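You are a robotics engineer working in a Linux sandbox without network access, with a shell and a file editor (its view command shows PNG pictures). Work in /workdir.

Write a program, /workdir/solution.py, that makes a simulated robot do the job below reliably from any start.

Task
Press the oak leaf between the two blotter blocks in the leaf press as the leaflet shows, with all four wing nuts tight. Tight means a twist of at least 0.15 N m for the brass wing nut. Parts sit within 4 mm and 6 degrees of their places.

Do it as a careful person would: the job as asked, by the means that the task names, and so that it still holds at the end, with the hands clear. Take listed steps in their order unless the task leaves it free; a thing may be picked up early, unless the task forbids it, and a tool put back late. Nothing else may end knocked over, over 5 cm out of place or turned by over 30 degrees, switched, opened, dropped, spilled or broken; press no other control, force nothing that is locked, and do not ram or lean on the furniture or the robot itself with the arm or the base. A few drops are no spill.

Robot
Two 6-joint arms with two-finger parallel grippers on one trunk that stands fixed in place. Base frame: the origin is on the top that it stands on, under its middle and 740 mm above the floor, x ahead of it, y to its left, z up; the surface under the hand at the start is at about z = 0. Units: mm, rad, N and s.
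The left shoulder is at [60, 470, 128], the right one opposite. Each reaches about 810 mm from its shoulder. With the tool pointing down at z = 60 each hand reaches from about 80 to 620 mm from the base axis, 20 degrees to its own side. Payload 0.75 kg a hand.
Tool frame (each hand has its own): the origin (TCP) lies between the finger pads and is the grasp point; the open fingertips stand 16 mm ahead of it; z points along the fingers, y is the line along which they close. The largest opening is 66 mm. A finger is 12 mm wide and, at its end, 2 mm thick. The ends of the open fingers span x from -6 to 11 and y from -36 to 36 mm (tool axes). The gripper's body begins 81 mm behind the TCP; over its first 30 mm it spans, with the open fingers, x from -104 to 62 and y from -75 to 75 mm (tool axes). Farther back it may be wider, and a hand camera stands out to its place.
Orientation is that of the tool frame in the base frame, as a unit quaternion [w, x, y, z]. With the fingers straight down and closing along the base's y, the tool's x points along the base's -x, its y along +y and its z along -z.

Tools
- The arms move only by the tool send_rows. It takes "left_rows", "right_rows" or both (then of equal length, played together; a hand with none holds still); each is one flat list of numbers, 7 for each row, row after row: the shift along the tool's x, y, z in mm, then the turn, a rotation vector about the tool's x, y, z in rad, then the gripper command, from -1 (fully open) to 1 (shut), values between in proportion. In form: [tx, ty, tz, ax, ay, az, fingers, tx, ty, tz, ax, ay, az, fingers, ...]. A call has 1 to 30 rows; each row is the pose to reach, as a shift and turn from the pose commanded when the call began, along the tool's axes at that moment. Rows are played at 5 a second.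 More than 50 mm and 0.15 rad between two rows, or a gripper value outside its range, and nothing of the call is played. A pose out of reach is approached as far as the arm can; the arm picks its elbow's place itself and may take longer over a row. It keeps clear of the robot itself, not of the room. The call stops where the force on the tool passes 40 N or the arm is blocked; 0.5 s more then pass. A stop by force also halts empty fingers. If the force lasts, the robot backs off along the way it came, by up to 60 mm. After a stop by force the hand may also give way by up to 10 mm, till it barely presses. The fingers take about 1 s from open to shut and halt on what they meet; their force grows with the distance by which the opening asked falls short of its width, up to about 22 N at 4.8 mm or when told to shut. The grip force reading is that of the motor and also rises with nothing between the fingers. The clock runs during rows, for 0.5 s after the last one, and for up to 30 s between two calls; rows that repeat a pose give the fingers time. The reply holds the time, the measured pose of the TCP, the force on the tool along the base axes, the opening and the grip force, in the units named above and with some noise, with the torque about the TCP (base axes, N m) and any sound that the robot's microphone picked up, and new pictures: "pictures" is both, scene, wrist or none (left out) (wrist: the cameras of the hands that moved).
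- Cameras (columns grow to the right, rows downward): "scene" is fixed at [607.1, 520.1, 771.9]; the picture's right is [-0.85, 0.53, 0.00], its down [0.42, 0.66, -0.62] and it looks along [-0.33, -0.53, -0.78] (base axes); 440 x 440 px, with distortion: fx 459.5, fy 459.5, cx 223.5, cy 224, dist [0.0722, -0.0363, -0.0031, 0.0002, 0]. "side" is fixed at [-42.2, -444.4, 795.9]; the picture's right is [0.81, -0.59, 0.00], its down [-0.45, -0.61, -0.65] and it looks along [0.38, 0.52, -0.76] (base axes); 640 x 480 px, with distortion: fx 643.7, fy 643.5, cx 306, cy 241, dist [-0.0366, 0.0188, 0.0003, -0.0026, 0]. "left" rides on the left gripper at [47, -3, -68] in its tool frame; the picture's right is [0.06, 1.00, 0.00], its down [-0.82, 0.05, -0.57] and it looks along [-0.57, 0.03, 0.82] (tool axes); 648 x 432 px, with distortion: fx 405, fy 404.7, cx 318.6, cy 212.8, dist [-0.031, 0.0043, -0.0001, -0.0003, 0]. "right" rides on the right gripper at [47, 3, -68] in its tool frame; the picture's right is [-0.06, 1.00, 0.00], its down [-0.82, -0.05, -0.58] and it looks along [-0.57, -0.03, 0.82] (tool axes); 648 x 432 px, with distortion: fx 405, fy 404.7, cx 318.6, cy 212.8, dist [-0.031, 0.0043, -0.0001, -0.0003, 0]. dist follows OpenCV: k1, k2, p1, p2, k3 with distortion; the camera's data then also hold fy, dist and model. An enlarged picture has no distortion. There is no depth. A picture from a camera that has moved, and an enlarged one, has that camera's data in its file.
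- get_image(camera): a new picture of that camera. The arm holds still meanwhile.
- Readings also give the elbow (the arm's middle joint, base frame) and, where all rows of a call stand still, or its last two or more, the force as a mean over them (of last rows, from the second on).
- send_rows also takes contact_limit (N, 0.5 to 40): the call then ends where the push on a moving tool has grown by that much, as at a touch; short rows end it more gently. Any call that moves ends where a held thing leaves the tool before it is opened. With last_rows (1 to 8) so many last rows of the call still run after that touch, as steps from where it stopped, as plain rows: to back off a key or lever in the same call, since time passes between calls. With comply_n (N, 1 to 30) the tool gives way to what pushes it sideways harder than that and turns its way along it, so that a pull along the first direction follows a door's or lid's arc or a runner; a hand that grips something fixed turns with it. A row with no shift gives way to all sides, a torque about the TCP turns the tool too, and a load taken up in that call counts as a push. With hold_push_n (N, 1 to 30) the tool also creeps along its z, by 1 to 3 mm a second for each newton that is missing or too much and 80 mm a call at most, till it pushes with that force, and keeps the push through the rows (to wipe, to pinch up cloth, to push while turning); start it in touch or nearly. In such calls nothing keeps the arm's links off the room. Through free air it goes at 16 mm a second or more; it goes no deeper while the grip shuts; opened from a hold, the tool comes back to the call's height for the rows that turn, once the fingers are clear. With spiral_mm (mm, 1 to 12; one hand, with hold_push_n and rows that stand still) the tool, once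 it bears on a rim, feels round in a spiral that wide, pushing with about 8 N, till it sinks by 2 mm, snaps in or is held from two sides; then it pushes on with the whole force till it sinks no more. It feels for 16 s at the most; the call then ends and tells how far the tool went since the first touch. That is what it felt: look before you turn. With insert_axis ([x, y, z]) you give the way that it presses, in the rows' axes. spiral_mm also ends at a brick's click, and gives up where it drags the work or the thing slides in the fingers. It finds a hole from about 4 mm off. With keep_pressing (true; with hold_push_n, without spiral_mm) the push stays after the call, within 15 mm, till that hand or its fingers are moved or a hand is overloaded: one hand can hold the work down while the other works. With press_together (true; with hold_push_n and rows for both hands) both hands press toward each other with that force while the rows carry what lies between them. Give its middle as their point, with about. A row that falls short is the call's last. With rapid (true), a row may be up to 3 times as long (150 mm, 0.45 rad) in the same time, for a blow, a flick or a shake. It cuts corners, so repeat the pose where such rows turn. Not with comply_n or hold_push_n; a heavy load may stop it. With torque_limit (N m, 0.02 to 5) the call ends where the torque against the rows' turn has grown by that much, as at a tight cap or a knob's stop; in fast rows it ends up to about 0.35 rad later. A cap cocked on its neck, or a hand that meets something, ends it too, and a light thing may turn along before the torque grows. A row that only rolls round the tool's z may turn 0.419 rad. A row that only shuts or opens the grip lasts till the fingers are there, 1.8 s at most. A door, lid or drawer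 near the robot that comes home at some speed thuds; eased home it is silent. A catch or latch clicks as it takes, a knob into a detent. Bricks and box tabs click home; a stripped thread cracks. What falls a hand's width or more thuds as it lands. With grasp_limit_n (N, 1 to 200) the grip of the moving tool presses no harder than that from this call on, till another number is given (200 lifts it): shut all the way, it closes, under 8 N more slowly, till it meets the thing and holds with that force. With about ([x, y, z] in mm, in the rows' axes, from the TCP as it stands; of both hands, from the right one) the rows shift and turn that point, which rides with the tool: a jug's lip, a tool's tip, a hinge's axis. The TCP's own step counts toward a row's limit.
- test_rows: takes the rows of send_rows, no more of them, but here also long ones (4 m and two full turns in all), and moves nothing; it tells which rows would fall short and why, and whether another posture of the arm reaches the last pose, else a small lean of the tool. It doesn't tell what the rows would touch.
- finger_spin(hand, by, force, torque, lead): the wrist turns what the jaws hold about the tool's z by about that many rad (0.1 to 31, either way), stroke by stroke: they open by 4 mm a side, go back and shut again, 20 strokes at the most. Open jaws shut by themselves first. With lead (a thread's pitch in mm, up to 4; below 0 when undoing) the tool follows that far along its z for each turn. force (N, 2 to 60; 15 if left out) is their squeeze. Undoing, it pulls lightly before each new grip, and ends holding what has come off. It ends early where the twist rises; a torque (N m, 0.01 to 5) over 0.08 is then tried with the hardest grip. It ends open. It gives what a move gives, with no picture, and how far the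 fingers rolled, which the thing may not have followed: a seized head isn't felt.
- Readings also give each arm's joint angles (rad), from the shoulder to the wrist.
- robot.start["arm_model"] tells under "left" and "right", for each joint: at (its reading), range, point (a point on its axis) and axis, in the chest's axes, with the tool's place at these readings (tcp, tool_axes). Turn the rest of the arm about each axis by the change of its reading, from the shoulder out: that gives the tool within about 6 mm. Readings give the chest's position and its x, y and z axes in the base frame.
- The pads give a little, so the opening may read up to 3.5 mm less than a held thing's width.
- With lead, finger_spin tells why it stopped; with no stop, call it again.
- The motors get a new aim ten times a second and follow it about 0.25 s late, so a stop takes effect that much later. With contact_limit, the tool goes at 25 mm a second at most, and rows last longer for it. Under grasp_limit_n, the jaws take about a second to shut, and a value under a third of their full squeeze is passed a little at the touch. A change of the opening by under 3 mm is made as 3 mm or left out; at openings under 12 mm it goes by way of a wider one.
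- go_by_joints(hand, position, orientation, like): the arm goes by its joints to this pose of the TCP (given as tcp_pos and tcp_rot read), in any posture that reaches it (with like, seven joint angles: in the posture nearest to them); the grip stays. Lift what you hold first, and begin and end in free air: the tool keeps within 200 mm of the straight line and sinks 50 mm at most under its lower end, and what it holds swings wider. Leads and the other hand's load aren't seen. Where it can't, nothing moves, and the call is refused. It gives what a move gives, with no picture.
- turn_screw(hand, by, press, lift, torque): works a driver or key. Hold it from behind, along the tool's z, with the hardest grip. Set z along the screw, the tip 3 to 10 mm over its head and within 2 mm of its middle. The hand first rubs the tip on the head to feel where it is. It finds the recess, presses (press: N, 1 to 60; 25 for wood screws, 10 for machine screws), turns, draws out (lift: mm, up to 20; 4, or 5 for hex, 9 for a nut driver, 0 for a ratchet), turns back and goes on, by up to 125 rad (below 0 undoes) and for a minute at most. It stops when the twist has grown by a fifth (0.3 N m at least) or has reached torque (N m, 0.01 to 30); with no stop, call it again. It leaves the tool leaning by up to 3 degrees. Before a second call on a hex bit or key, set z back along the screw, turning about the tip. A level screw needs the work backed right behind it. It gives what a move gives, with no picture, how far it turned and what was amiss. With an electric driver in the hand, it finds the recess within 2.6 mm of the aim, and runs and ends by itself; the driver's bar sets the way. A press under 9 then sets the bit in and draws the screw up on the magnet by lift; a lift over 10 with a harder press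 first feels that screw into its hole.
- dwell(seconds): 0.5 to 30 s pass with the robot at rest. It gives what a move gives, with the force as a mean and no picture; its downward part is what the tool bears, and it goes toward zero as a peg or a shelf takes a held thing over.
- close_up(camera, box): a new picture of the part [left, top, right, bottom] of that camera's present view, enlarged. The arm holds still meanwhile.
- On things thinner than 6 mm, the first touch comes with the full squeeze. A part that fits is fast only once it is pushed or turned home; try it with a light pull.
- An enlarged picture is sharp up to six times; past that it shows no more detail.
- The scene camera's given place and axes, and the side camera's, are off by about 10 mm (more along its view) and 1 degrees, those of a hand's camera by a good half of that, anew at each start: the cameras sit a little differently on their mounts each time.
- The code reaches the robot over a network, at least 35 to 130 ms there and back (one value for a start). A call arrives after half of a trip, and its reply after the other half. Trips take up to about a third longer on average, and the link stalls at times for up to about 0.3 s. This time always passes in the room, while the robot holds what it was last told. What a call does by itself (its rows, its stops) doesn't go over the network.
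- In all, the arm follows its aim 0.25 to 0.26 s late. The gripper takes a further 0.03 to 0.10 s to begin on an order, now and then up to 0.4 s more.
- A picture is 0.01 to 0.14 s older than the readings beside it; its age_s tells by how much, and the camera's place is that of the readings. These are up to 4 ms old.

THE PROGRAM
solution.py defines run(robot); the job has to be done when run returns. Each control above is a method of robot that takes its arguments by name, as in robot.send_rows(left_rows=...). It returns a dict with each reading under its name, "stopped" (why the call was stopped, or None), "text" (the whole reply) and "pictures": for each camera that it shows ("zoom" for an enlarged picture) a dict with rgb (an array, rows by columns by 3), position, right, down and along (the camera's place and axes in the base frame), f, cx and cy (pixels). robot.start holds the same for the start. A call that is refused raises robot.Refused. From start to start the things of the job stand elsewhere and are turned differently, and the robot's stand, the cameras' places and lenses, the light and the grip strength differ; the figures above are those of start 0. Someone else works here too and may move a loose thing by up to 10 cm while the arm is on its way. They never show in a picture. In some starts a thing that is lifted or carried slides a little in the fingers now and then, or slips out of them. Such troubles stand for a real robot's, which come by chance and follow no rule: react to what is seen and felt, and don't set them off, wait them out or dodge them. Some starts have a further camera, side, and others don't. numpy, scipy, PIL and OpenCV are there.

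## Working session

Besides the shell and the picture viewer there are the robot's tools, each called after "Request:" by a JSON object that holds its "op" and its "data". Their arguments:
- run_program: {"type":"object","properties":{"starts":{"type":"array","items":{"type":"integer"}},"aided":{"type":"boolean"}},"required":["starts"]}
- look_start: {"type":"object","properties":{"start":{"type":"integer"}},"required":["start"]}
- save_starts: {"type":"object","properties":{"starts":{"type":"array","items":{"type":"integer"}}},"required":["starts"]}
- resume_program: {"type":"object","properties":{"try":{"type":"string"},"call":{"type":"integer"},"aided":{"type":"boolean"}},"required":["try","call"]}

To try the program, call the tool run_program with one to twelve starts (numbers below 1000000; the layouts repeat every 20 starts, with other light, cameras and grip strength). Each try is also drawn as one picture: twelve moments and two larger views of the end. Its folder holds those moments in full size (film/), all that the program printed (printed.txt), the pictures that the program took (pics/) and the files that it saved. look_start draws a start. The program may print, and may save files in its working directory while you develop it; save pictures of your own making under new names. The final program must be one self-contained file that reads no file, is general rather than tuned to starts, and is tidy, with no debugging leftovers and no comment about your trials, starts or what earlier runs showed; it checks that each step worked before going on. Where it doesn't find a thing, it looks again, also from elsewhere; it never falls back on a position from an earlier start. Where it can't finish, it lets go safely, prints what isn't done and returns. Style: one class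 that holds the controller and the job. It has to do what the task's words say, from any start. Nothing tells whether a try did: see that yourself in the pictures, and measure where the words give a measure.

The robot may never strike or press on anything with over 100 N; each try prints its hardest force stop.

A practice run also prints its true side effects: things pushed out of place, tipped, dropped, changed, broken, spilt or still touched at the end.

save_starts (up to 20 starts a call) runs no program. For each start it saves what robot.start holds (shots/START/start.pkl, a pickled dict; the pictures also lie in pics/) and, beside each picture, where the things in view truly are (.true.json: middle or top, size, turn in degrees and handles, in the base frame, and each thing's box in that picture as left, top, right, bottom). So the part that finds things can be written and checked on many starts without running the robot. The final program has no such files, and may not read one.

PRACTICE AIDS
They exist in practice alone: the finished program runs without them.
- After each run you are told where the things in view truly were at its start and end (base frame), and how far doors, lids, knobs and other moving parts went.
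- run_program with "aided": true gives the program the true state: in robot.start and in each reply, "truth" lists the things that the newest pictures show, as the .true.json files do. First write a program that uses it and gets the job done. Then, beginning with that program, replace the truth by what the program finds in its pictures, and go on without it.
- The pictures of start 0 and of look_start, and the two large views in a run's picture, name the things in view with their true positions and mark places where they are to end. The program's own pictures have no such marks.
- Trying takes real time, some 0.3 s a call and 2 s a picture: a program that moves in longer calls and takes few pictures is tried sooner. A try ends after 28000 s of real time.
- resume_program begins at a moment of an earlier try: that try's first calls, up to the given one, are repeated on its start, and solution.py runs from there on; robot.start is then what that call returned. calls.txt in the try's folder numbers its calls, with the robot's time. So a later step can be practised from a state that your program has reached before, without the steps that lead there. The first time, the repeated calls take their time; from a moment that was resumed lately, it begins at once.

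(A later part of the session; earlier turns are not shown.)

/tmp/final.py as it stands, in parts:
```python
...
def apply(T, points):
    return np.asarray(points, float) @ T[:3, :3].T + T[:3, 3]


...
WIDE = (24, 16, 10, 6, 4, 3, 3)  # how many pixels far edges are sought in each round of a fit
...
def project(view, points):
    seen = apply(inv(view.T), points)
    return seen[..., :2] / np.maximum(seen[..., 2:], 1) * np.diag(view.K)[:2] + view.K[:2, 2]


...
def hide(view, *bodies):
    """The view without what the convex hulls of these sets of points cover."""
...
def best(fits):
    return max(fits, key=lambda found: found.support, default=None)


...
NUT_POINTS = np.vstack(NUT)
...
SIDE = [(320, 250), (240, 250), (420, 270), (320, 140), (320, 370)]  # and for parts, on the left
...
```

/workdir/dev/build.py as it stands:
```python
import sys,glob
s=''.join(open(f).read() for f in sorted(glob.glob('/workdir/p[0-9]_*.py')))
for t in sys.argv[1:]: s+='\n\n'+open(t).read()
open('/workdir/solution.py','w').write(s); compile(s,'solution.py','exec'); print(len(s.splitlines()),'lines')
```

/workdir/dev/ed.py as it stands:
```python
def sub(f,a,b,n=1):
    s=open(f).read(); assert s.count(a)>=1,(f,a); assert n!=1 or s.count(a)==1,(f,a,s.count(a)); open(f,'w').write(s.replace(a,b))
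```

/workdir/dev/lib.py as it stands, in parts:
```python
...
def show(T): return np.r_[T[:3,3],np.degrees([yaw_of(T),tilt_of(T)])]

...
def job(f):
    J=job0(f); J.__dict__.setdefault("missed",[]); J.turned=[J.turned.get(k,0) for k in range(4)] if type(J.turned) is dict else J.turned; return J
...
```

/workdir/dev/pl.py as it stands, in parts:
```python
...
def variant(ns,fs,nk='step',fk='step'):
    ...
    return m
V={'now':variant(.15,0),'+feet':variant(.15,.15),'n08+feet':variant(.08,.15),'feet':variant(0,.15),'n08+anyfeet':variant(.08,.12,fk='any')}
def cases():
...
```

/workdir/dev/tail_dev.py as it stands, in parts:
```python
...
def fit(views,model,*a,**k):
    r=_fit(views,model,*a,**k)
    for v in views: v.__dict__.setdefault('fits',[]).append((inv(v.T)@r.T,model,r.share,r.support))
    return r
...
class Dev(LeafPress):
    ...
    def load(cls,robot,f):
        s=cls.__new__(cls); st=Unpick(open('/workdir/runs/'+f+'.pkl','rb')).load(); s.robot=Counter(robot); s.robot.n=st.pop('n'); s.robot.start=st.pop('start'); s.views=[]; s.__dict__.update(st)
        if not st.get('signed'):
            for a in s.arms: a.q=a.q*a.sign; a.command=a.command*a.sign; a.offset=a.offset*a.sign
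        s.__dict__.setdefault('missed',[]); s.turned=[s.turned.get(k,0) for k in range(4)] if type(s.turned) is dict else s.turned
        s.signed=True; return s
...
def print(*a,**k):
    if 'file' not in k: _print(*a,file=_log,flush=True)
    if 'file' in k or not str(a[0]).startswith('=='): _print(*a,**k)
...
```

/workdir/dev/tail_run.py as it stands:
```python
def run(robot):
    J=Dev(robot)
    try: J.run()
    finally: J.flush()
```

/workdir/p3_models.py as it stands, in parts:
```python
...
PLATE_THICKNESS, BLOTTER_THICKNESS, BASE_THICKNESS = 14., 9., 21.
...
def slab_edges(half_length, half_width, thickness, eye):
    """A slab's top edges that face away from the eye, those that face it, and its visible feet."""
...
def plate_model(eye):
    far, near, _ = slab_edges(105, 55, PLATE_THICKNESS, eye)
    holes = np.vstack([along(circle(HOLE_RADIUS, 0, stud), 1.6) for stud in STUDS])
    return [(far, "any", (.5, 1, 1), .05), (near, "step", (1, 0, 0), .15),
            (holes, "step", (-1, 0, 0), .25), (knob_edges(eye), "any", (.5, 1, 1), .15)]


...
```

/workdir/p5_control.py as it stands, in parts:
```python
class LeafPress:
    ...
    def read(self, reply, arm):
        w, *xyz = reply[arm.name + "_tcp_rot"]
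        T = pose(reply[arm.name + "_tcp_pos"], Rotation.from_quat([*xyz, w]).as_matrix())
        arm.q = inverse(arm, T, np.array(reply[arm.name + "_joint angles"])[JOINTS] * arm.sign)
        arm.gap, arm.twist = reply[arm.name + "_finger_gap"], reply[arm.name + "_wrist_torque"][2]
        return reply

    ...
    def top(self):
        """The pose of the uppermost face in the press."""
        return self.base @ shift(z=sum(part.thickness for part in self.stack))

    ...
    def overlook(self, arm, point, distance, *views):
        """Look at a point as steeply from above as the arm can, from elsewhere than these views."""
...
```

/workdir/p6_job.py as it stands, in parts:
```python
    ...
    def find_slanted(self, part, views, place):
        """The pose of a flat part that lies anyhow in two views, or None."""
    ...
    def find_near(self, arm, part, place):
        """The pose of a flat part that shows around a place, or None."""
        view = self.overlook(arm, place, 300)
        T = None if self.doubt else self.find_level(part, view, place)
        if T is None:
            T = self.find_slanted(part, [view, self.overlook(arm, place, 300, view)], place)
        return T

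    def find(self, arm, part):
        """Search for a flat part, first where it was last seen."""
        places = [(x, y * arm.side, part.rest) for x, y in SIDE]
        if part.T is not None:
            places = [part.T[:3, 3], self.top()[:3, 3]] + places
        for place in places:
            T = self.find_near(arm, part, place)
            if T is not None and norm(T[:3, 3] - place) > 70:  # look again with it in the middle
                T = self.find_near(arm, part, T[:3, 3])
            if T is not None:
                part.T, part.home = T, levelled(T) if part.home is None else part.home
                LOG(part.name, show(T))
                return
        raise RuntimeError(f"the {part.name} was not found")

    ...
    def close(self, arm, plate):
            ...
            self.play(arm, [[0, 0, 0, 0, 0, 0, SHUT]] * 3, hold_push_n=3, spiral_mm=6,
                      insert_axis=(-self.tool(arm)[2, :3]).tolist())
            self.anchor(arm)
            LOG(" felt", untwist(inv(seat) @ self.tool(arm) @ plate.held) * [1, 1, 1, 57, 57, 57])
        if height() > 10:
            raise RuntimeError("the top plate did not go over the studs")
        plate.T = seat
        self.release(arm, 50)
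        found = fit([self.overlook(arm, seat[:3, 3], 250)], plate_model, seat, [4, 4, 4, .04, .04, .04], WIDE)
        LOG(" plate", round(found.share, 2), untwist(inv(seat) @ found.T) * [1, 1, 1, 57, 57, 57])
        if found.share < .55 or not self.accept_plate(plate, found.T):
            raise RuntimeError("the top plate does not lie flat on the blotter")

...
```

```bash
cd /workdir && cat > dev/pl2.py <<'E'
import sys,re; sys.path.insert(0,'/workdir/dev')
from pl import *
def cases():
    for d in sorted(glob.glob('/workdir/runs/06[46]_*')+glob.glob('/workdir/runs/07[2357]_*')):
        L=open(d+'/log.txt').read(); steps=[(a,b,int(c)) for a,b,c in re.findall(r'== (\w+) (\[.*?\]) call (\d+)',L)]
        k=[i for i,s in enumerate(steps) if 'top plate' in s[1]][0]; n=steps[k][2]; J=job(d[14:]+'/c%d'%n); T=J.parts[3].T
        vs=sorted((int(os.path.basename(f)[1:-4]),f) for f in glob.glob(d+'/v*.npz'))
        for m,f in vs:
            if steps[1][2]<m<=steps[2][2] or n<m<n+13: yield 'board',f,T,None
        ts=[s[2] for s in steps if s[0]=='add_nut']
        for n in ts[:4]:
            J=job(d[14:]+'/c%d'%n)
            for m,f in vs:
                if n<m<n+30: yield 'closed',f,J.top(),[apply(J.base@N,NUT_POINTS) for N in J.mounted.values()]
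def one(c):
    kind,f,T,nuts=c; v=load(f); u=project(v,T[:3,3])
    if kind=='board' and not(100<u[0]<550 and 50<u[1]<380): return
    if nuts: v=hide(v,*nuts)
    sp=[5,5,2,.015,.015,.05] if kind=='board' else [5,5,.2,.005,.005,.04]
    try: r=[fit([v],V[k],T,sp,WIDE) for k in('now','+feet','n08+anyfeet')]
    except Exception: return
    if max(x.share for x in r)<.5 or r[0].support<15: return
    return kind,f,[x.share for x in r],[norm((x.T-T)[:2,3]) for x in r],norm(v.T[:3,3]-T[:3,3])
if __name__=='__main__':
    R=[r for r in Pool(2).map(one,list(cases())) if r]
    for kind,lo,hi in(('board',0,200),('board',200,999),('closed',0,999)):
        S=np.array([r[2] for r in R if r[0]==kind and lo<r[4]<hi]); D=np.array([r[3] for r in R if r[0]==kind and lo<r[4]<hi])
        print(kind,lo,len(S)); print(np.c_[np.percentile(S,[0,2,10,50],axis=0).T,np.percentile(D,[50,90,98,100],axis=0).T])
E
python3 dev/pl2.py
```

```text
Traceback (most recent call last):
  File "/workdir/dev/pl2.py", line 25, in <module>
    R=[r for r in Pool(2).map(one,list(cases())) if r]
                                  ~~~~^^^^^^^^^
  File "/workdir/dev/pl2.py", line 6, in cases
    k=[i for i,s in enumerate(steps) if 'top plate' in s[1]][0]; n=steps[k][2]; J=job(d[14:]+'/c%d'%n); T=J.parts[3].T
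      ~~~~~~~~~~~~~~~~~~~~~~~~~~~~~~~~~~~~~~~~~~~~~~~~~~~~~~^^^
IndexError: list index out of range
```

```bash
cd /workdir && sed -i "s/        k=\[i for i,s in enumerate(steps) if 'top plate'/        if 'add_part [\\\\'top plate' not in L: continue\n&/" dev/pl2.py && python3 dev/pl2.py
```

```text
board 0 49
[[0.57 0.63 0.71 0.8  1.33 2.29 3.68 4.42]
 [0.57 0.63 0.7  0.79 1.39 2.27 3.68 4.42]
 [0.57 0.63 0.71 0.79 1.39 2.27 3.68 4.42]]
board 200 158
[[0.59 0.75 0.87 0.95 0.35 0.88 1.46 1.84]
 [0.59 0.71 0.74 0.94 0.34 0.89 1.36 2.03]
 [0.59 0.73 0.78 0.94 0.33 0.88 1.36 2.05]]
closed 0 487
[[ 0.41  0.46  0.53  0.64  1.63  3.35  5.06 17.5 ]
 [ 0.34  0.43  0.5   0.63  1.59  3.3   4.47 17.5 ]
 [ 0.41  0.5   0.53  0.65  1.6   3.28  4.61 17.5 ]]
```

```bash
cd /workdir && python3 - <<'E'
import sys; sys.path.insert(0,'dev')
from ed import sub
sub('dev/pl.py',"V={'now'","V={'a':variant(.08,.07,fk='any'),'b':variant(.1,.1,fk='any'),'now'")
sub('dev/pl2.py',"('now','+feet','n08+anyfeet')","('now','a','b')")
E
python3 dev/pl.py | head -4; python3 dev/pl2.py
```

```text
60
a            0 share [0.68 0.71 0.74] xy [0.02 0.49 3.18] z [-0.6   0.59  1.86] tilt [0.67 0.91 1.3 ]
a            1 share [0.68 0.72 0.74] xy [0.02 0.7  3.18] z [-0.6   0.59  1.86] tilt [0.67 0.93 1.3 ]
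b            0 share [0.68 0.71 0.74] xy [0.02 0.49 3.18] z [-0.6   0.59  1.86] tilt [0.67 0.91 1.3 ]
board 0 49
[[0.57 0.63 0.71 0.8  1.33 2.29 3.68 4.42]
 [0.57 0.63 0.71 0.79 1.39 2.27 3.68 4.42]
 [0.57 0.63 0.71 0.79 1.39 2.27 3.68 4.42]]
board 200 158
[[0.59 0.75 0.87 0.95 0.35 0.88 1.46 1.84]
 [0.59 0.73 0.8  0.94 0.33 0.88 1.36 2.04]
 [0.59 0.73 0.78 0.94 0.33 0.88 1.36 2.05]]
closed 0 489
[[ 0.4   0.45  0.53  0.64  1.64  3.35  5.06 17.5 ]
 [ 0.43  0.51  0.54  0.65  1.6   3.29  4.46 17.5 ]
 [ 0.41  0.5   0.53  0.65  1.6   3.29  4.46 17.5 ]]
```

```bash
cd /workdir && python3 - <<'E'
import sys; sys.path.insert(0,'dev')
from ed import sub
sub('p3_models.py','''    far, near, _ = slab_edges(105, 55, PLATE_THICKNESS, eye)''','''    far, near, feet = slab_edges(105, 55, PLATE_THICKNESS, eye)''')
sub('p3_models.py','''(near, "step", (1, 0, 0), .15),
            (holes''','''(near, "step", (1, 0, 0), .08), (feet, "any", (1, 0, 0), .07),
            (holes''')
sub('p6_job.py','''        found = fit([self.overlook(arm, seat[:3, 3], 250)], plate_model, seat, [4, 4, 4, .04, .04, .04], WIDE)
''','''        view = self.overlook(arm, seat[:3, 3], 250)
        found = best(fit([view], plate_model, seat, [4, 4, 4, .04, .04, .04], reaches)
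                     for reaches in (WIDE, WIDE[3:]))
''')
sub('p6_job.py','''        """Search for a flat part, first where it was last seen."""
        places = [(x, y * arm.side, part.rest) for x, y in SIDE]
        if part.T is not None:
            places = [part.T[:3, 3], self.top()[:3, 3]] + places
        for place in places:
            T = self.find_near(arm, part, place)
            if T is not None and norm(T[:3, 3] - place) > 70:  # look again with it in the middle
                T = self.find_near(arm, part, T[:3, 3])
''','''        """Search for a flat part, first where it was last seen, and at last with the other arm."""
        places = [(arm, (x, y * arm.side, part.rest)) for x, y in SIDE]
        if part.T is not None:
            other = self.left if arm is self.right else self.right
            places = [(arm, part.T[:3, 3]), (arm, self.top()[:3, 3]), *places, (other, self.top()[:3, 3])]
        for arm, place in places:
            T = self.find_near(arm, part, place)
            if T is not None and norm(T[:3, 3] - place) > 70:  # look again with it in the middle
                T = self.find_near(arm, part, T[:3, 3])
''')
E
cat > dev/pl3.py <<'E'
import sys; sys.path.insert(0,'/workdir/dev')
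from lib import *
J=job('077_start243/c202'); p=J.parts[3]; p.model=plate_model
for a,b,place in(('205','207',p.T[:3,3]),('209','211',J.top()[:3,3])):
    vs=[load('/workdir/runs/077_start243/v%s.npz'%k) for k in(a,b)]
    T=J.find_slanted(p,vs,place); print(None if T is None else show(T), show(p.T))
E
python3 dev/pl3.py
```

```text
  slanted ['0.79 431']
[305.57 113.87  63.98 150.94   0.  ] [303.45 112.76  63.02 150.71   0.  ]
  slanted ['0.75 377']
[304.74 112.92  64.88 151.2    0.  ] [303.45 112.76  63.02 150.71   0.  ]
```

```bash
cd /workdir && python3 dev/build.py dev/tail_dev.py dev/tail_run.py; du -sh runs; df -h /workdir | tail -1
```

```text
1932 lines
30G	runs
/dev/vda        252G   32G   50G  39% /
```

Request:
{"op": "run_program", "data": {"starts": [263,283,261,265,267,269,270,272,273,276,262,275]}}

```text
start 263: the program ran to its end; ended at 2007 s after 1513 calls; force stops 0; side effects: none; picture: runs/078_start263/film.png
truly, at the start (base frame, mm): leaf press base middle [298.0, 115.0, 40.0], turned -29.0 degrees; blotter block middle [260.0, 320.0, 26.0], turned -90.0 degrees; blotter block middle [440.0, 320.0, 26.0], turned -90.0 degrees; orange oak leaf middle [350.0, 325.0, 22.0], turned -90.0 degrees; press top plate middle [280.0, -155.0, 43.0], turned -90.0 degrees; brass wing nut middle [385.0, -115.0, 20.0], turned -90.0 degrees; brass wing nut middle [455.0, -115.0, 20.0], turned -90.0 degrees; brass wing nut middle [395.0, -192.0, 16.0], turned -108.0 degrees; brass wing nut middle [455.0, -195.0, 20.0], turned -90.0 degrees; press parts board middle [355.0, 85.0, 11.0], turned -90.0 degrees; leaf press leaflet middle [619.0, 58.0, 133.0], turned -91.0 degrees
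truly, at the end (base frame, mm): leaf press base middle [300.0, 117.0, 40.0], turned -29.0 degrees; blotter block middle [300.0, 117.0, 33.0], turned -29.0 degrees; blotter block middle [300.0, 119.0, 44.0], turned -30.0 degrees; orange oak leaf middle [297.0, 121.0, 39.0], turned -29.0 degrees; press top plate middle [300.0, 118.0, 72.0], turned -29.0 degrees; brass wing nut middle [203.0, 127.0, 73.0], turned 140.0 degrees; brass wing nut middle [241.0, 195.0, 73.0], turned -15.0 degrees; brass wing nut middle [358.0, 40.0, 73.0], turned -32.0 degrees; brass wing nut middle [396.0, 108.0, 73.0], turned 171.0 degrees; striped runner middle [391.0, 579.0, 15.0], its own corners [[391.0, 555.0, 1.0], [244.0, 628.0, 25.0], [261.0, 497.0, 1.0], [548.0, 547.0, 1.0]], 25% lying open; press parts board middle [355.0, 85.0, 11.0], turned -90.0 degrees
Trying again: the top plate did not go over the studs
Trying again: the upper blotter does not sit in its place
Trying again: the left arm was stopped: stopped in row 1 (left hand): the held thing left the tool; the commanded pose is now the measured one
Trying again: the left arm was stopped: stopped in row 1 (left hand): the held thing left the tool; the commanded pose is now the measured one
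Trying again: the right arm was stopped: stopped in row 3 (right hand): the held thing left the tool; the commanded pose is now the measured one
The leaf is pressed.

start 283: the program ran to its end; ended at 1940 s after 1384 calls; force stops 0; side effects: none; picture: runs/078_start283/film.png
truly, at the start (base frame, mm): leaf press base middle [298.0, 115.0, 40.0], turned -29.0 degrees; blotter block middle [260.0, 320.0, 26.0], turned -90.0 degrees; blotter block middle [440.0, 320.0, 26.0], turned -90.0 degrees; orange oak leaf middle [350.0, 325.0, 22.0], turned -90.0 degrees; press top plate middle [280.0, -155.0, 43.0], turned -90.0 degrees; brass wing nut middle [385.0, -115.0, 20.0], turned -90.0 degrees; brass wing nut middle [455.0, -115.0, 20.0], turned -90.0 degrees; brass wing nut middle [395.0, -191.0, 16.0], turned -108.0 degrees; brass wing nut middle [455.0, -195.0, 20.0], turned -90.0 degrees; press parts board middle [355.0, 85.0, 11.0], turned -90.0 degrees; leaf press leaflet middle [619.0, 59.0, 133.0], turned -91.0 degrees; striped runner middle [391.0, 580.0, 15.0], its own corners [[391.0, 555.0, 1.0], [244.0, 628.0, 25.0], [261.0, 497.0, 1.0], [548.0, 548.0, 1.0]], 25% lying open
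truly, at the end (base frame, mm): leaf press base middle [302.0, 119.0, 40.0], turned -30.0 degrees; blotter block middle [302.0, 119.0, 33.0], turned -30.0 degrees; blotter block middle [303.0, 119.0, 44.0], turned -30.0 degrees; orange oak leaf middle [300.0, 122.0, 39.0], turned -28.0 degrees; press top plate middle [302.0, 118.0, 72.0], turned -30.0 degrees; brass wing nut middle [245.0, 197.0, 73.0], turned 162.0 degrees; brass wing nut middle [399.0, 109.0, 73.0], turned 174.0 degrees; brass wing nut middle [360.0, 41.0, 73.0], turned -27.0 degrees; brass wing nut middle [206.0, 129.0, 73.0], turned 148.0 degrees; striped runner middle [391.0, 580.0, 15.0], its own corners [[391.0, 555.0, 1.0], [244.0, 628.0, 25.0], [261.0, 497.0, 1.0], [548.0, 548.0, 1.0]], 25% lying open; press parts board middle [356.0, 86.0, 11.0], turned -90.0 degrees
Trying again: the left arm was stopped: stopped in row 16 (left hand): the held thing left the tool; the commanded pose is now the measured one
Trying again: the top plate did not go over the studs
Trying again: the upper blotter does not sit in its place
The leaf is pressed.

start 261: the program ran to its end; ended at 1813 s after 1288 calls; force stops 0; side effects: none; picture: runs/078_start261/film.png
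truly, at the start (base frame, mm): leaf press base middle [247.0, 94.0, 40.0], turned -55.0 degrees; blotter block middle [217.0, 313.0, 26.0], turned -91.0 degrees; blotter block middle [397.0, 311.0, 26.0], turned -91.0 degrees; orange oak leaf middle [307.0, 317.0, 22.0], turned -91.0 degrees; press top plate middle [230.0, -162.0, 43.0], turned -91.0 degrees; brass wing nut middle [336.0, -124.0, 20.0], turned -91.0 degrees; brass wing nut middle [406.0, -125.0, 20.0], turned -91.0 degrees; brass wing nut middle [334.0, -204.0, 20.0], turned -91.0 degrees; brass wing nut middle [404.0, -205.0, 20.0], turned -91.0 degrees; press parts board middle [308.0, 77.0, 11.0], turned -91.0 degrees; leaf press leaflet middle [575.0, 35.0, 133.0], turned -90.0 degrees
truly, at the end (base frame, mm): leaf press base middle [248.0, 96.0, 40.0], turned -56.0 degrees; blotter block middle [249.0, 97.0, 44.0], turned -56.0 degrees; blotter block middle [249.0, 98.0, 33.0], turned -57.0 degrees; orange oak leaf middle [247.0, 101.0, 39.0], turned -57.0 degrees; press top plate middle [249.0, 96.0, 72.0], turned -56.0 degrees; brass wing nut middle [265.0, 1.0, 73.0], turned 84.0 degrees; brass wing nut middle [330.0, 44.0, 73.0], turned 150.0 degrees; brass wing nut middle [166.0, 149.0, 73.0], turned 134.0 degrees; brass wing nut middle [231.0, 192.0, 73.0], turned 160.0 degrees; striped runner middle [341.0, 530.0, 15.0], its own corners [[341.0, 505.0, 1.0], [194.0, 578.0, 25.0], [211.0, 447.0, 1.0], [498.0, 498.0, 1.0]], 25% lying open; press parts board middle [309.0, 77.0, 11.0], turned -91.0 degrees; leaf press leaflet middle [575.0, 35.0, 133.0], turned -90.0 degrees
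Trying again: the fingers slipped off a wing nut
The leaf is pressed.

start 265: the program ran to its end; ended at 1685 s after 1309 calls; force stops 0; side effects: none; picture: runs/078_start265/film.png
truly, at the start (base frame, mm): leaf press base middle [312.0, 57.0, 40.0], turned -72.0 degrees; blotter block middle [255.0, 273.0, 26.0], turned -89.0 degrees; blotter block middle [435.0, 276.0, 26.0], turned -89.0 degrees; orange oak leaf middle [345.0, 279.0, 22.0], turned -89.0 degrees; press top plate middle [283.0, -202.0, 43.0], turned -89.0 degrees; brass wing nut middle [387.0, -160.0, 20.0], turned -89.0 degrees; brass wing nut middle [457.0, -159.0, 20.0], turned -89.0 degrees; brass wing nut middle [389.0, -240.0, 20.0], turned -89.0 degrees; brass wing nut middle [448.0, -251.0, 16.0], turned -34.0 degrees; press parts board middle [354.0, 40.0, 11.0], turned -89.0 degrees; leaf press leaflet middle [620.0, 26.0, 133.0], turned -89.0 degrees
truly, at the end (base frame, mm): leaf press base middle [312.0, 57.0, 40.0], turned -75.0 degrees; blotter block middle [312.0, 57.0, 33.0], turned -75.0 degrees; blotter block middle [314.0, 56.0, 44.0], turned -75.0 degrees; orange oak leaf middle [311.0, 61.0, 39.0], turned -74.0 degrees; press top plate middle [313.0, 56.0, 72.0], turned -75.0 degrees; brass wing nut middle [251.0, 132.0, 73.0], turned 130.0 degrees; brass wing nut middle [373.0, -19.0, 73.0], turned 86.0 degrees; brass wing nut middle [298.0, -39.0, 73.0], turned 84.0 degrees; brass wing nut middle [326.0, 153.0, 73.0], turned 161.0 degrees; striped runner middle [391.0, 529.0, 15.0], its own corners [[391.0, 505.0, 1.0], [244.0, 578.0, 25.0], [261.0, 447.0, 1.0], [548.0, 497.0, 1.0]], 25% lying open; press parts board middle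 [354.0, 40.0, 11.0], turned -89.0 degrees
The leaf is pressed.

start 267: the program ran to its end; ended at 1678 s after 1265 calls; force stops 0; side effects: none; picture: runs/078_start267/film.png
truly, at the start (base frame, mm): leaf press base middle [262.0, -49.0, 40.0], turned 174.0 degrees; blotter block middle [216.0, 228.0, 26.0], turned -92.0 degrees; blotter block middle [396.0, 223.0, 26.0], turned -92.0 degrees; orange oak leaf middle [306.0, 231.0, 22.0], turned -92.0 degrees; press top plate middle [221.0, -247.0, 43.0], turned -92.0 degrees; brass wing nut middle [313.0, -204.0, 16.0], turned -17.0 degrees; brass wing nut middle [398.0, -212.0, 20.0], turned -92.0 degrees; brass wing nut middle [325.0, -290.0, 20.0], turned -92.0 degrees; brass wing nut middle [392.0, -304.0, 16.0], turned 84.0 degrees; press parts board middle [304.0, -10.0, 11.0], turned -92.0 degrees; leaf press leaflet middle [571.0, -54.0, 133.0], turned -90.0 degrees
truly, at the end (base frame, mm): leaf press base middle [257.0, -49.0, 40.0], turned 173.0 degrees; blotter block middle [258.0, -49.0, 44.0], turned 172.0 degrees; blotter block middle [255.0, -45.0, 33.0], turned -9.0 degrees; orange oak leaf middle [261.0, -49.0, 39.0], turned 172.0 degrees; press top plate middle [258.0, -51.0, 72.0], turned 172.0 degrees; brass wing nut middle [350.0, -22.0, 73.0], turned -85.0 degrees; brass wing nut middle [164.0, -76.0, 73.0], turned 78.0 degrees; brass wing nut middle [340.0, -100.0, 73.0], turned 59.0 degrees; brass wing nut middle [174.0, 1.0, 73.0], turned -31.0 degrees; striped runner middle [341.0, 479.0, 15.0], its own corners [[341.0, 455.0, 1.0], [194.0, 528.0, 25.0], [211.0, 397.0, 1.0], [498.0, 447.0, 1.0]], 25% lying open; press parts board middle [304.0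, -9.0, 11.0], turned -92.0 degrees; leaf press leaflet middle [571.0, -54.0, 133.0], turned -90.0 degrees
Trying again: the right arm was stopped: stopped in row 9 (right hand): the held thing left the tool; the commanded pose is now the measured one
Trying again: the fingers slipped off a wing nut
Trying again: the fingers slipped off a wing nut
The leaf is pressed.

start 269: the program ran to its end; ended at 1599 s after 1188 calls; force stops 0; side effects: none; picture: runs/078_start269/film.png
truly, at the start (base frame, mm): leaf press base middle [255.0, 85.0, 40.0], turned -90.0 degrees; blotter block middle [210.0, 320.0, 26.0], turned -90.0 degrees; blotter block middle [390.0, 320.0, 26.0], turned -90.0 degrees; orange oak leaf middle [300.0, 325.0, 22.0], turned -90.0 degrees; press top plate middle [230.0, -155.0, 43.0], turned -90.0 degrees; brass wing nut middle [335.0, -115.0, 20.0], turned -90.0 degrees; brass wing nut middle [405.0, -115.0, 20.0], turned -90.0 degrees; brass wing nut middle [335.0, -195.0, 20.0], turned -90.0 degrees; brass wing nut middle [423.0, -216.0, 16.0], turned -118.0 degrees; press parts board middle [305.0, 85.0, 11.0], turned -90.0 degrees; leaf press leaflet middle [566.0, 109.0, 133.0], turned -91.0 degrees
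truly, at the end (base frame, mm): leaf press base middle [256.0, 91.0, 40.0], turned -91.0 degrees; blotter block middle [256.0, 91.0, 44.0], turned -91.0 degrees; blotter block middle [258.0, 91.0, 33.0], turned -91.0 degrees; orange oak leaf middle [257.0, 95.0, 39.0], turned -91.0 degrees; press top plate middle [258.0, 90.0, 72.0], turned -91.0 degrees; brass wing nut middle [219.0, 181.0, 73.0], turned 132.0 degrees; brass wing nut middle [216.0, 3.0, 73.0], turned 100.0 degrees; brass wing nut middle [294.0, 1.0, 73.0], turned 94.0 degrees; brass wing nut middle [297.0, 179.0, 73.0], turned 164.0 degrees; striped runner middle [341.0, 580.0, 15.0], its own corners [[341.0, 555.0, 1.0], [194.0, 628.0, 25.0], [211.0, 497.0, 1.0], [498.0, 548.0, 1.0]], 25% lying open; press parts board middle [305.0, 86.0, 11.0], turned -90.0 degrees; leaf press leaflet middle [566.0, 109.0, 133.0], turned -91.0 degrees
Trying again: the fingers slipped off a wing nut
The leaf is pressed.

start 270: the program ran to its end; ended at 1622 s after 1234 calls; force stops 0; side effects: none; picture: runs/078_start270/film.png
truly, at the start (base frame, mm): leaf press base middle [295.0, 22.0, 40.0], turned -62.0 degrees; blotter block middle [218.0, 250.0, 26.0], turned -92.0 degrees; blotter block middle [398.0, 243.0, 26.0], turned -92.0 degrees; orange oak leaf middle [309.0, 252.0, 22.0], turned -92.0 degrees; press top plate middle [219.0, -225.0, 43.0], turned -92.0 degrees; brass wing nut middle [325.0, -190.0, 20.0], turned -92.0 degrees; brass wing nut middle [395.0, -192.0, 20.0], turned -92.0 degrees; brass wing nut middle [322.0, -269.0, 20.0], turned -92.0 degrees; brass wing nut middle [392.0, -272.0, 20.0], turned -92.0 degrees; press parts board middle [304.0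, 12.0, 11.0], turned -92.0 degrees; leaf press leaflet middle [575.0, -15.0, 133.0], turned -90.0 degrees; striped runner middle [341.0, 480.0, 15.0], its own corners [[341.0, 455.0, 1.0], [194.0, 528.0, 25.0], [211.0, 397.0, 1.0], [498.0, 448.0, 1.0]], 25% lying open
truly, at the end (base frame, mm): leaf press base middle [295.0, 23.0, 40.0], turned -64.0 degrees; blotter block middle [296.0, 22.0, 44.0], turned -64.0 degrees; blotter block middle [296.0, 23.0, 33.0], turned -63.0 degrees; orange oak leaf middle [293.0, 27.0, 39.0], turned -65.0 degrees; press top plate middle [296.0, 23.0, 72.0], turned -64.0 degrees; brass wing nut middle [370.0, -39.0, 73.0], turned 82.0 degrees; brass wing nut middle [221.0, 85.0, 73.0], turned 131.0 degrees; brass wing nut middle [300.0, -74.0, 73.0], turned 82.0 degrees; brass wing nut middle [290.0, 120.0, 73.0], turned 161.0 degrees; striped runner middle [341.0, 480.0, 15.0], its own corners [[341.0, 455.0, 1.0], [194.0, 528.0, 25.0], [211.0, 397.0, 1.0], [498.0, 448.0, 1.0]], 25% lying open; press parts board middle [304.0, 12.0, 11.0], turned -92.0 degrees
The leaf is pressed.

start 272: the program ran to its end; ended at 1616 s after 1288 calls; force stops 0; side effects: none; picture: runs/078_start272/film.png
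truly, at the start (base frame, mm): leaf press base middle [323.0, -81.0, 40.0], turned 179.0 degrees; blotter block middle [259.0, 175.0, 26.0], turned -90.0 degrees; blotter block middle [439.0, 177.0, 26.0], turned -90.0 degrees; orange oak leaf middle [349.0, 181.0, 22.0], turned -90.0 degrees; press top plate middle [283.0, -299.0, 43.0], turned -90.0 degrees; brass wing nut middle [388.0, -258.0, 20.0], turned -90.0 degrees; brass wing nut middle [458.0, -258.0, 20.0], turned -90.0 degrees; brass wing nut middle [374.0, -317.0, 16.0], turned -37.0 degrees; brass wing nut middle [459.0, -338.0, 20.0], turned -90.0 degrees; press parts board middle [356.0, -59.0, 11.0], turned -90.0 degrees; leaf press leaflet middle [619.0, -40.0, 133.0], turned -92.0 degrees
truly, at the end (base frame, mm): leaf press base middle [322.0, -78.0, 40.0], turned 178.0 degrees; blotter block middle [321.0, -79.0, 33.0], turned 177.0 degrees; blotter block middle [321.0, -79.0, 44.0], turned -3.0 degrees; orange oak leaf middle [327.0, -78.0, 39.0], turned 177.0 degrees; press top plate middle [323.0, -79.0, 72.0], turned 178.0 degrees; brass wing nut middle [235.0, -36.0, 73.0], turned 94.0 degrees; brass wing nut middle [410.0, -121.0, 73.0], turned 75.0 degrees; brass wing nut middle [232.0, -113.0, 73.0], turned -90.0 degrees; brass wing nut middle [413.0, -43.0, 73.0], turned 78.0 degrees; striped runner middle [391.0, 429.0, 15.0], its own corners [[391.0, 405.0, 1.0], [244.0, 478.0, 25.0], [261.0, 347.0, 1.0], [548.0, 397.0, 1.0]], 25% lying open; press parts board middle [356.0, -58.0, 11.0], turned -90.0 degrees
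The leaf is pressed.

start 273: the program ran to its end; ended at 1727 s after 1330 calls; force stops 0; side effects: none; picture: runs/078_start273/film.png
truly, at the start (base frame, mm): leaf press base middle [327.0, 60.0, 40.0], turned 93.0 degrees; blotter block middle [267.0, 263.0, 26.0], turned -91.0 degrees; blotter block middle [447.0, 261.0, 26.0], turned -91.0 degrees; orange oak leaf middle [357.0, 267.0, 22.0], turned -91.0 degrees; press top plate middle [281.0, -212.0, 43.0], turned -91.0 degrees; brass wing nut middle [387.0, -173.0, 20.0], turned -91.0 degrees; brass wing nut middle [457.0, -174.0, 20.0], turned -91.0 degrees; brass wing nut middle [393.0, -263.0, 16.0], turned 106.0 degrees; brass wing nut middle [456.0, -254.0, 20.0], turned -91.0 degrees; press parts board middle [359.0, 27.0, 11.0], turned -91.0 degrees; leaf press leaflet middle [619.0, -64.0, 133.0], turned -90.0 degrees
truly, at the end (base frame, mm): leaf press base middle [326.0, 61.0, 40.0], turned 90.0 degrees; blotter block middle [327.0, 62.0, 33.0], turned -89.0 degrees; blotter block middle [327.0, 62.0, 44.0], turned -90.0 degrees; orange oak leaf middle [327.0, 66.0, 39.0], turned -90.0 degrees; press top plate middle [327.0, 60.0, 72.0], turned -90.0 degrees; brass wing nut middle [287.0, 150.0, 73.0], turned 142.0 degrees; brass wing nut middle [366.0, -28.0, 73.0], turned 79.0 degrees; brass wing nut middle [365.0, 150.0, 73.0], turned 142.0 degrees; brass wing nut middle [288.0, -28.0, 73.0], turned 97.0 degrees; striped runner middle [391.0, 530.0, 15.0], its own corners [[391.0, 505.0, 1.0], [244.0, 578.0, 25.0], [261.0, 447.0, 1.0], [548.0, 498.0, 1.0]], 25% lying open; press parts board middle [359.0, 28.0, 11.0], turned -91.0 degrees
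Trying again: a wing nut is not where it was
Trying again: the fingers slipped off a wing nut
The leaf is pressed.

start 276: the program ran to its end; ended at 2380 s after 1820 calls; force stops 0; side effects: none; picture: runs/078_start276/film.png
truly, at the start (base frame, mm): leaf press base middle [335.0, 11.0, 40.0], turned -9.0 degrees; blotter block middle [257.0, 278.0, 26.0], turned -89.0 degrees; blotter block middle [437.0, 280.0, 26.0], turned -89.0 degrees; orange oak leaf middle [347.0, 284.0, 22.0], turned -89.0 degrees; press top plate middle [284.0, -197.0, 43.0], turned -89.0 degrees; brass wing nut middle [388.0, -156.0, 20.0], turned -89.0 degrees; brass wing nut middle [458.0, -155.0, 20.0], turned -89.0 degrees; brass wing nut middle [367.0, -221.0, 16.0], turned 36.0 degrees; brass wing nut middle [459.0, -235.0, 20.0], turned -89.0 degrees; press parts board middle [356.0, 44.0, 11.0], turned -89.0 degrees; leaf press leaflet middle [625.0, 35.0, 133.0], turned -90.0 degrees
truly, at the end (base frame, mm): leaf press base middle [322.0, 23.0, 40.0], turned -11.0 degrees; blotter block middle [321.0, 23.0, 33.0], turned -11.0 degrees; blotter block middle [324.0, 23.0, 44.0], turned -12.0 degrees; orange oak leaf middle [319.0, 23.0, 39.0], turned -11.0 degrees; press top plate middle [323.0, 23.0, 72.0], turned -11.0 degrees; brass wing nut middle [227.0, 2.0, 73.0], turned 84.0 degrees; brass wing nut middle [401.0, -33.0, 73.0], turned 48.0 degrees; brass wing nut middle [417.0, 43.0, 73.0], turned 138.0 degrees; brass wing nut middle [242.0, 78.0, 73.0], turned -106.0 degrees; striped runner middle [391.0, 530.0, 15.0], its own corners [[391.0, 505.0, 1.0], [244.0, 578.0, 25.0], [261.0, 447.0, 1.0], [548.0, 498.0, 1.0]], 25%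 lying open; press parts board middle [356.0, 44.0, 11.0], turned -89.0 degrees
Trying again: the right arm was stopped: stopped in row 4 (right hand): the held thing left the tool; the commanded pose is now the measured one
Trying again: the right arm was stopped: stopped in row 15 (right hand): the held thing left the tool; the commanded pose is now the measured one
Trying again: the fingers slipped off a wing nut
Trying again: the fingers slipped off a wing nut
The leaf is pressed.

start 262: the program ran to its end; ended at 1832 s after 1318 calls; force stops 0; side effects: none; picture: runs/078_start262/film.png
truly, at the start (base frame, mm): leaf press base middle [250.0, 85.0, 40.0], turned -7.0 degrees; blotter block middle [215.0, 255.0, 26.0], turned -90.0 degrees; blotter block middle [395.0, 256.0, 26.0], turned -90.0 degrees; orange oak leaf middle [305.0, 260.0, 22.0], turned -90.0 degrees; press top plate middle [238.0, -220.0, 43.0], turned -90.0 degrees; brass wing nut middle [342.0, -180.0, 20.0], turned -90.0 degrees; brass wing nut middle [390.0, -185.0, 16.0], turned 26.0 degrees; brass wing nut middle [354.0, -243.0, 16.0], turned 94.0 degrees; brass wing nut middle [413.0, -259.0, 20.0], turned -90.0 degrees; press parts board middle [311.0, 20.0, 11.0], turned -90.0 degrees; leaf press leaflet middle [569.0, -44.0, 133.0], turned -89.0 degrees; striped runner middle [341.0, 480.0, 15.0], its own corners [[341.0, 455.0, 1.0], [194.0, 528.0, 25.0], [211.0, 397.0, 1.0], [498.0, 448.0, 1.0]], 25% lying open
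truly, at the end (base frame, mm): leaf press base middle [250.0, 86.0, 40.0], turned -8.0 degrees; blotter block middle [249.0, 86.0, 33.0], turned -8.0 degrees; blotter block middle [251.0, 86.0, 44.0], turned -8.0 degrees; orange oak leaf middle [245.0, 87.0, 39.0], turned -9.0 degrees; press top plate middle [250.0, 87.0, 72.0], turned -8.0 degrees; brass wing nut middle [167.0, 137.0, 73.0], turned -79.0 degrees; brass wing nut middle [344.0, 112.0, 73.0], turned -14.0 degrees; brass wing nut middle [333.0, 35.0, 73.0], turned -46.0 degrees; brass wing nut middle [156.0, 60.0, 73.0], turned 99.0 degrees; striped runner middle [341.0, 480.0, 15.0], its own corners [[341.0, 455.0, 1.0], [194.0, 528.0, 25.0], [211.0, 397.0, 1.0], [498.0, 448.0, 1.0]], 25% lying open; press parts board middle [311.0, 20.0, 11.0], turned -90.0 degrees; leaf press leaflet middle [569.0, -44.0, 133.0], turned -89.0 degrees
Trying again: the fingers slipped off a wing nut
The leaf is pressed.

start 275: the program ran to its end; ended at 1701 s after 1272 calls; force stops 0; side effects: none; picture: runs/078_start275/film.png
truly, at the start (base frame, mm): leaf press base middle [347.0, 24.0, 40.0], turned -11.0 degrees; blotter block middle [261.0, 298.0, 26.0], turned -90.0 degrees; blotter block middle [441.0, 296.0, 26.0], turned -90.0 degrees; orange oak leaf middle [352.0, 302.0, 22.0], turned -90.0 degrees; press top plate middle [278.0, -177.0, 43.0], turned -90.0 degrees; brass wing nut middle [366.0, -133.0, 16.0], turned -11.0 degrees; brass wing nut middle [454.0, -139.0, 20.0], turned -90.0 degrees; brass wing nut middle [383.0, -218.0, 20.0], turned -90.0 degrees; brass wing nut middle [453.0, -219.0, 20.0], turned -90.0 degrees; press parts board middle [355.0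, 62.0, 11.0], turned -90.0 degrees; leaf press leaflet middle [620.0, 100.0, 133.0], turned -89.0 degrees
truly, at the end (base frame, mm): leaf press base middle [321.0, 26.0, 40.0], turned -12.0 degrees; blotter block middle [321.0, 25.0, 33.0], turned -14.0 degrees; blotter block middle [321.0, 26.0, 44.0], turned -12.0 degrees; orange oak leaf middle [317.0, 27.0, 39.0], turned -13.0 degrees; press top plate middle [322.0, 27.0, 72.0], turned -12.0 degrees; brass wing nut middle [416.0, 45.0, 73.0], turned 161.0 degrees; brass wing nut middle [400.0, -31.0, 73.0], turned 74.0 degrees; brass wing nut middle [242.0, 83.0, 73.0], turned 156.0 degrees; brass wing nut middle [226.0, 6.0, 73.0], turned 100.0 degrees; striped runner middle [391.0, 529.0, 15.0], its own corners [[391.0, 505.0, 1.0], [244.0, 578.0, 25.0], [261.0, 447.0, 1.0], [548.0, 497.0, 1.0]], 25% lying open; press parts board middle [355.0, 62.0, 11.0], turned -90.0 degrees; leaf press leaflet middle [620.0, 100.0, 133.0], turned -89.0 degrees
The leaf is pressed.
```

```bash
cd /workdir; sed -n '/add_part/,/find_nuts/p' runs/078_start267/log.txt | cut -c1-120 | head -75
```

```text
== add_part ['lower blotter'] call 52 t 133 real 217 cpu 38
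  level ['1.00 94 0.003', '0.83 83 0.052']
lower blotter [399.46 225.77  30.85  88.27   0.  ]
 refit 1.0 61 [ 0.95  0.2  -1.24 -0.13  0.3   0.11]
 at [ 0.43 -0.38 -0.28]
 gap 55.4 56
 held lower blotter 0.93 [-0.81  1.08 -0.2  -0.36  0.57  0.05] 55.4
 aside 1.0 30 [-2.16  1.6  -0.01]
 held lower blotter 1.0 [ 0.16  0.03  0.06  0.06  0.02 -0.02] 55.4
 press 0.8 65 [ 1.8  -0.43 -1.32 -0.22]
 put [ 0.24 -0.15 -1.3   0.34 -0.15  0.06]
 press 0.93 112 [-0.84  0.18 -0.01  0.45]
 check 1.0 [ 1.4  -0.54  0.74 -0.38]
== add_part ['leaf'] call 82 t 178 real 278 cpu 40
  level ['0.92 148 0.009']
leaf [309.24 227.87  21.78 -91.67   0.  ]
 refit 0.87 88 [-1.44 -0.07  1.79  0.06  0.34 -0.01]
 at [ 0.35 -1.22 -1.45]
 gap 51.4 52
 held leaf 0.75 [-0.22 -1.09 -0.36  0.28  0.45 -0.55] 51.4
 aside 0.97 17 [-1.47  0.38 -0.25]
 held leaf 0.76 [-0.    0.05  0.15  0.04  0.3   0.04] 51.4
 press 0.94 83 [-1.9   0.4   0.31 -0.34]
 put [-0.14  0.25  0.71 -0.01 -0.    0.03]
 press 0.94 119 [0.19 0.35 0.27 0.07]
 check 0.97 [ 0.51 -0.46 -0.67 -0.27]
== add_part ['upper blotter'] call 122 t 226 real 356 cpu 42
  level ['1.00 94 0.012']
upper blotter [219.15 230.51  31.26  88.26   0.  ]
 refit 1.0 59 [ 0.72 -0.35 -1.28 -0.17  0.33  0.09]
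 at [-0.29  0.21 -1.48]
 gap 55.4 56
 held upper blotter 0.93 [-0.23  0.11 -0.12 -0.1   0.39  0.08] 55.4
 aside 1.0 17 [ 0.67 -0.16  0.36]
 held upper blotter 0.98 [ 0.26  0.02  0.07 -0.07  0.12  0.02] 55.4
 press 0.91 65 [-0.35 -0.28 -0.34  0.01]
 put [-0.2  -0.39 -1.79 -0.08 -0.07 -0.15]
 press 0.94 125 [ 0.45  0.11  0.03 -0.  ]
 check 1.0 [ 0.55 -0.31  0.94 -0.12]
== add_part ['top plate'] call 148 t 262 real 413 cpu 44
 find press 0.94 227 [266.83 -47.82  29.82 173.81   0.  ]
  level ['0.96 215 0.010']
top plate [ 226.58 -246.13   33.37   88.32    0.  ]
 press 0.9 115 [ 1.54 -0.47 -0.46  0.08]
 refit 0.82 121 [-0.2   0.85  0.42  0.01 -0.43  0.03]
 at [-0.37 -0.32 -0.97]
 gap 31.2 31
 held top plate 0.84 [ 0.24 -0.68 -0.87 -0.13 -0.39  0.04] 31.2
 hover [ 0.33  0.26 -8.09 -0.8  -0.02  0.1 ]
 sunk [ 0.33 -0.18  8.96  1.38  0.62  0.13]
 in [-0.74 -0.95 12.6  -1.37  0.63 -0.12]
 seat [ 0.52 -0.47  4.19 -0.35 -0.06  0.01]
 plate 0.72 [ 2.17 -1.33  0.34  1.61 -0.31 -0.14]
== find_nuts [] call 181 t 321 real 490 cpu 48
```

```bash
cd /workdir && for s in 263 283; do echo $s; sed -n '/add_part \[.top plate/,/find_nuts/p' runs/078_start$s/log.txt | cut -c1-100 | grep -E "held top|hover| in | seat|felt|Try| plate |refit|check| press"; done
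```

```text
263
 find press 0.94 67 [303.48 113.36  29.25 150.68   0.  ]
 find press 0.96 114 [304.65 112.39  27.97 150.91   0.  ]
top plate [ 285.3  -156.92   33.89   89.42    0.  ]
 press 0.98 56 [ 1.39  0.25  0.06 -0.06]
 refit 0.65 75 [-0.41  2.06 -0.97 -0.44 -0.32  0.31]
 held top plate 0.55 [-0.2   1.78  0.81  0.05 -0.2   0.14] 31.2
 hover [-4.16  0.43 -6.95 -0.42 -0.87  0.24]
 in [ 0.51 -1.   23.48 -0.26 -0.46  0.17]
 held top plate 0.48 [-0.04  7.31  5.33  2.06 -2.35  4.81] 31.2
 hover [-6.56  0.16 -9.87 -0.36 -0.92 -0.11]
 in [ 0.44 -3.06 28.43 -0.84 -0.56 -0.2 ]
 seat [ 0.44 -3.06 28.43 -0.84 -0.56 -0.2 ]
Trying again: the top plate did not go over the studs
 find press 0.97 200 [303.25 113.79  29.43 150.92   0.  ]
top plate [ 292.5  -155.81   33.52   85.65    0.  ]
 find press 0.95 67 [303.18 113.56  29.39 150.62   0.  ]
 find press 0.96 115 [304.87 112.69  28.13 150.94   0.  ]
 press 0.97 117 [-0.03 -0.14 -0.05  0.01]
 check 0.68 [ 0.07 -1.49  0.61 -0.32]
Trying again: the upper blotter does not sit in its place
 find press 0.97 199 [303.17 113.74  29.5  150.88   0.  ]
 refit 1.0 60 [-1.2   0.58 -0.02  0.94 -2.8   0.45]
Trying again: the left arm was stopped: stopped in row 1 (left hand): the held thing left the tool; 
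 find press 0.97 200 [303.39 113.81  29.39 150.92   0.  ]
 refit 1.0 61 [-1.05  0.72 -0.67  0.23  0.26  0.02]
Trying again: the left arm was stopped: stopped in row 1 (left hand): the held thing left the tool; 
 find press 0.97 200 [303.19 113.82  29.61 150.9    0.  ]
 refit 1.0 61 [-1.    0.54 -0.12  0.56 -2.4   0.09]
 find press 0.97 162 [304.07 113.81  30.78 151.     0.  ]
 press 0.98 162 [-0.   -0.    0.17  0.02]
 check 1.0 [ 0.61  1.8  -5.59  0.14]
 refit 1.0 59 [ 0.09 -0.06 -1.67  0.14  0.17 -0.16]
 press 0.96 73 [ 1.16  0.44 -2.58 -0.18]
 press 0.97 128 [ 0.1  -0.15 -0.22 -0.02]
 check 1.0 [ 0.11 -0.18  0.81 -0.09]
 find press 0.95 66 [303.53 113.65  29.1  150.71   0.  ]
 find press 0.97 116 [304.67 112.95  28.02 150.9    0.  ]
top plate [ 292.64 -156.13   34.03   85.59    0.  ]
 press 0.98 53 [ 1.22  0.35  0.03 -0.09]
 refit 0.67 78 [-0.18  2.21 -1.26 -0.41 -0.33  0.31]
 held top plate 0.48 [-0.68  3.64 -1.33  0.4  -1.97  1.46] 31.2
 hover [-3.8  -0.17 -7.13  0.05 -0.41 -0.01]
 in [ 1.61 -2.41 25.7  -0.59  0.18  0.12]
 held top plate 0.64 [-0.01 -0.33 -0.66  1.    0.38 -0.7 ] 31.2
 hover [-2.95  0.23 -4.74  0.3  -0.33 -0.31]
 in [ 0.32 -0.49 24.58 -0.23  0.55  0.33]
 seat [ 0.32 -0.49 24.58 -0.23  0.55  0.33]
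 felt [ 0.64  2.46  1.17  2.71 -1.54 -0.41]
 plate 0.78 [ 0.73 -1.43  1.74 -0.58 -0.01  0.61]
283
 find press 0.8 57 [305.21 113.63  29.35 151.71   0.  ]
 find press 0.96 116 [306.29 112.64  28.   150.96   0.  ]
top plate [ 286.91 -155.44   33.34   89.59    0.  ]
 press 0.98 63 [ 1.12 -0.25  0.11  0.15]
 refit 0.73 84 [-2.16  3.25 -0.99 -0.55 -0.33  0.42]
 held top plate 0.38 [ 1.    3.1  -1.8  -0.78 -2.93  1.83] 30.9
 hover [ -6.01  -0.92 -10.69   1.46  -0.33  -0.51]
 in [-1.55 -1.16 26.16 -0.23  1.87 -0.12]
 held top plate 0.5 [ 1.38 -0.86 -1.63  1.53 -2.61  0.9 ] 30.9
 hover [-3.46 -0.12 -5.05  0.24 -0.23 -0.67]
 in [-1.23 -1.88 24.22 -0.2   0.53 -0.1 ]
 seat [-1.23 -1.88 24.22 -0.2   0.53 -0.1 ]
 felt [-2.34 -3.45 17.97 -2.13  1.94 -1.41]
Trying again: the top plate did not go over the studs
 find press 0.97 180 [305.18 116.1   29.84 151.24   0.  ]
top plate [ 289.57 -153.31   32.52   89.03    0.  ]
 find press 0.8 56 [305.25 116.5   29.27 151.13   0.  ]
 find press 0.95 116 [307.36 114.98  28.2  151.01   0.  ]
 press 0.96 117 [-0.11 -0.02  0.11  0.02]
 check 0.68 [ 0.   -4.65  0.24 -0.95]
Trying again: the upper blotter does not sit in its place
 find press 0.95 175 [305.64 116.06  29.97 151.2    0.  ]
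 refit 0.97 59 [ 0.31  1.27  2.05  0.16 -1.07  0.66]
 find press 0.88 161 [305.71 116.75  30.55 151.35   0.  ]
 press 0.85 158 [-0.12  0.04  0.6   0.01]
 check 0.99 [ 0.58  1.33 -4.46  0.88]
 refit 1.0 61 [ 0.73 -0.07 -0.86  0.05  0.29 -0.09]
 press 0.87 67 [ 1.75  0.23 -2.57 -0.35]
 press 0.85 109 [-0.16  0.22  0.32  0.31]
 check 1.0 [ 0.53 -0.03  0.42 -0.36]
 find press 0.83 58 [305.43 116.49  29.07 151.05   0.  ]
 find press 0.96 116 [307.58 114.98  28.57 151.04   0.  ]
top plate [ 289.85 -153.27   33.45   88.98    0.  ]
 press 0.98 56 [ 1.47 -0.18 -0.52  0.33]
 refit 0.74 90 [-2.09  3.68 -1.16 -0.59 -0.23  0.47]
 held top plate 0.54 [-0.39  1.52  0.78 -0.15 -0.14 -0.26] 31.2
 hover [-3.73  0.04 -5.52 -0.09 -0.81  0.17]
 in [ 0.92 -0.65 23.52 -0.41 -0.02  0.35]
 held top plate 0.55 [-0.3   0.07  0.18  0.05  0.74 -0.12] 31.2
 hover [-2.47  0.55 -3.72  0.28 -0.38  0.  ]
 in [-0.07 -0.99 23.45 -0.37  0.48  0.36]
 seat [-0.07 -0.99 23.45 -0.37  0.48  0.36]
 felt [ 2.47  1.24  5.37 -1.31  0.24 -0.51]
 plate 0.83 [ 2.45 -0.58  2.25 -0.86  0.08  0.07]
```

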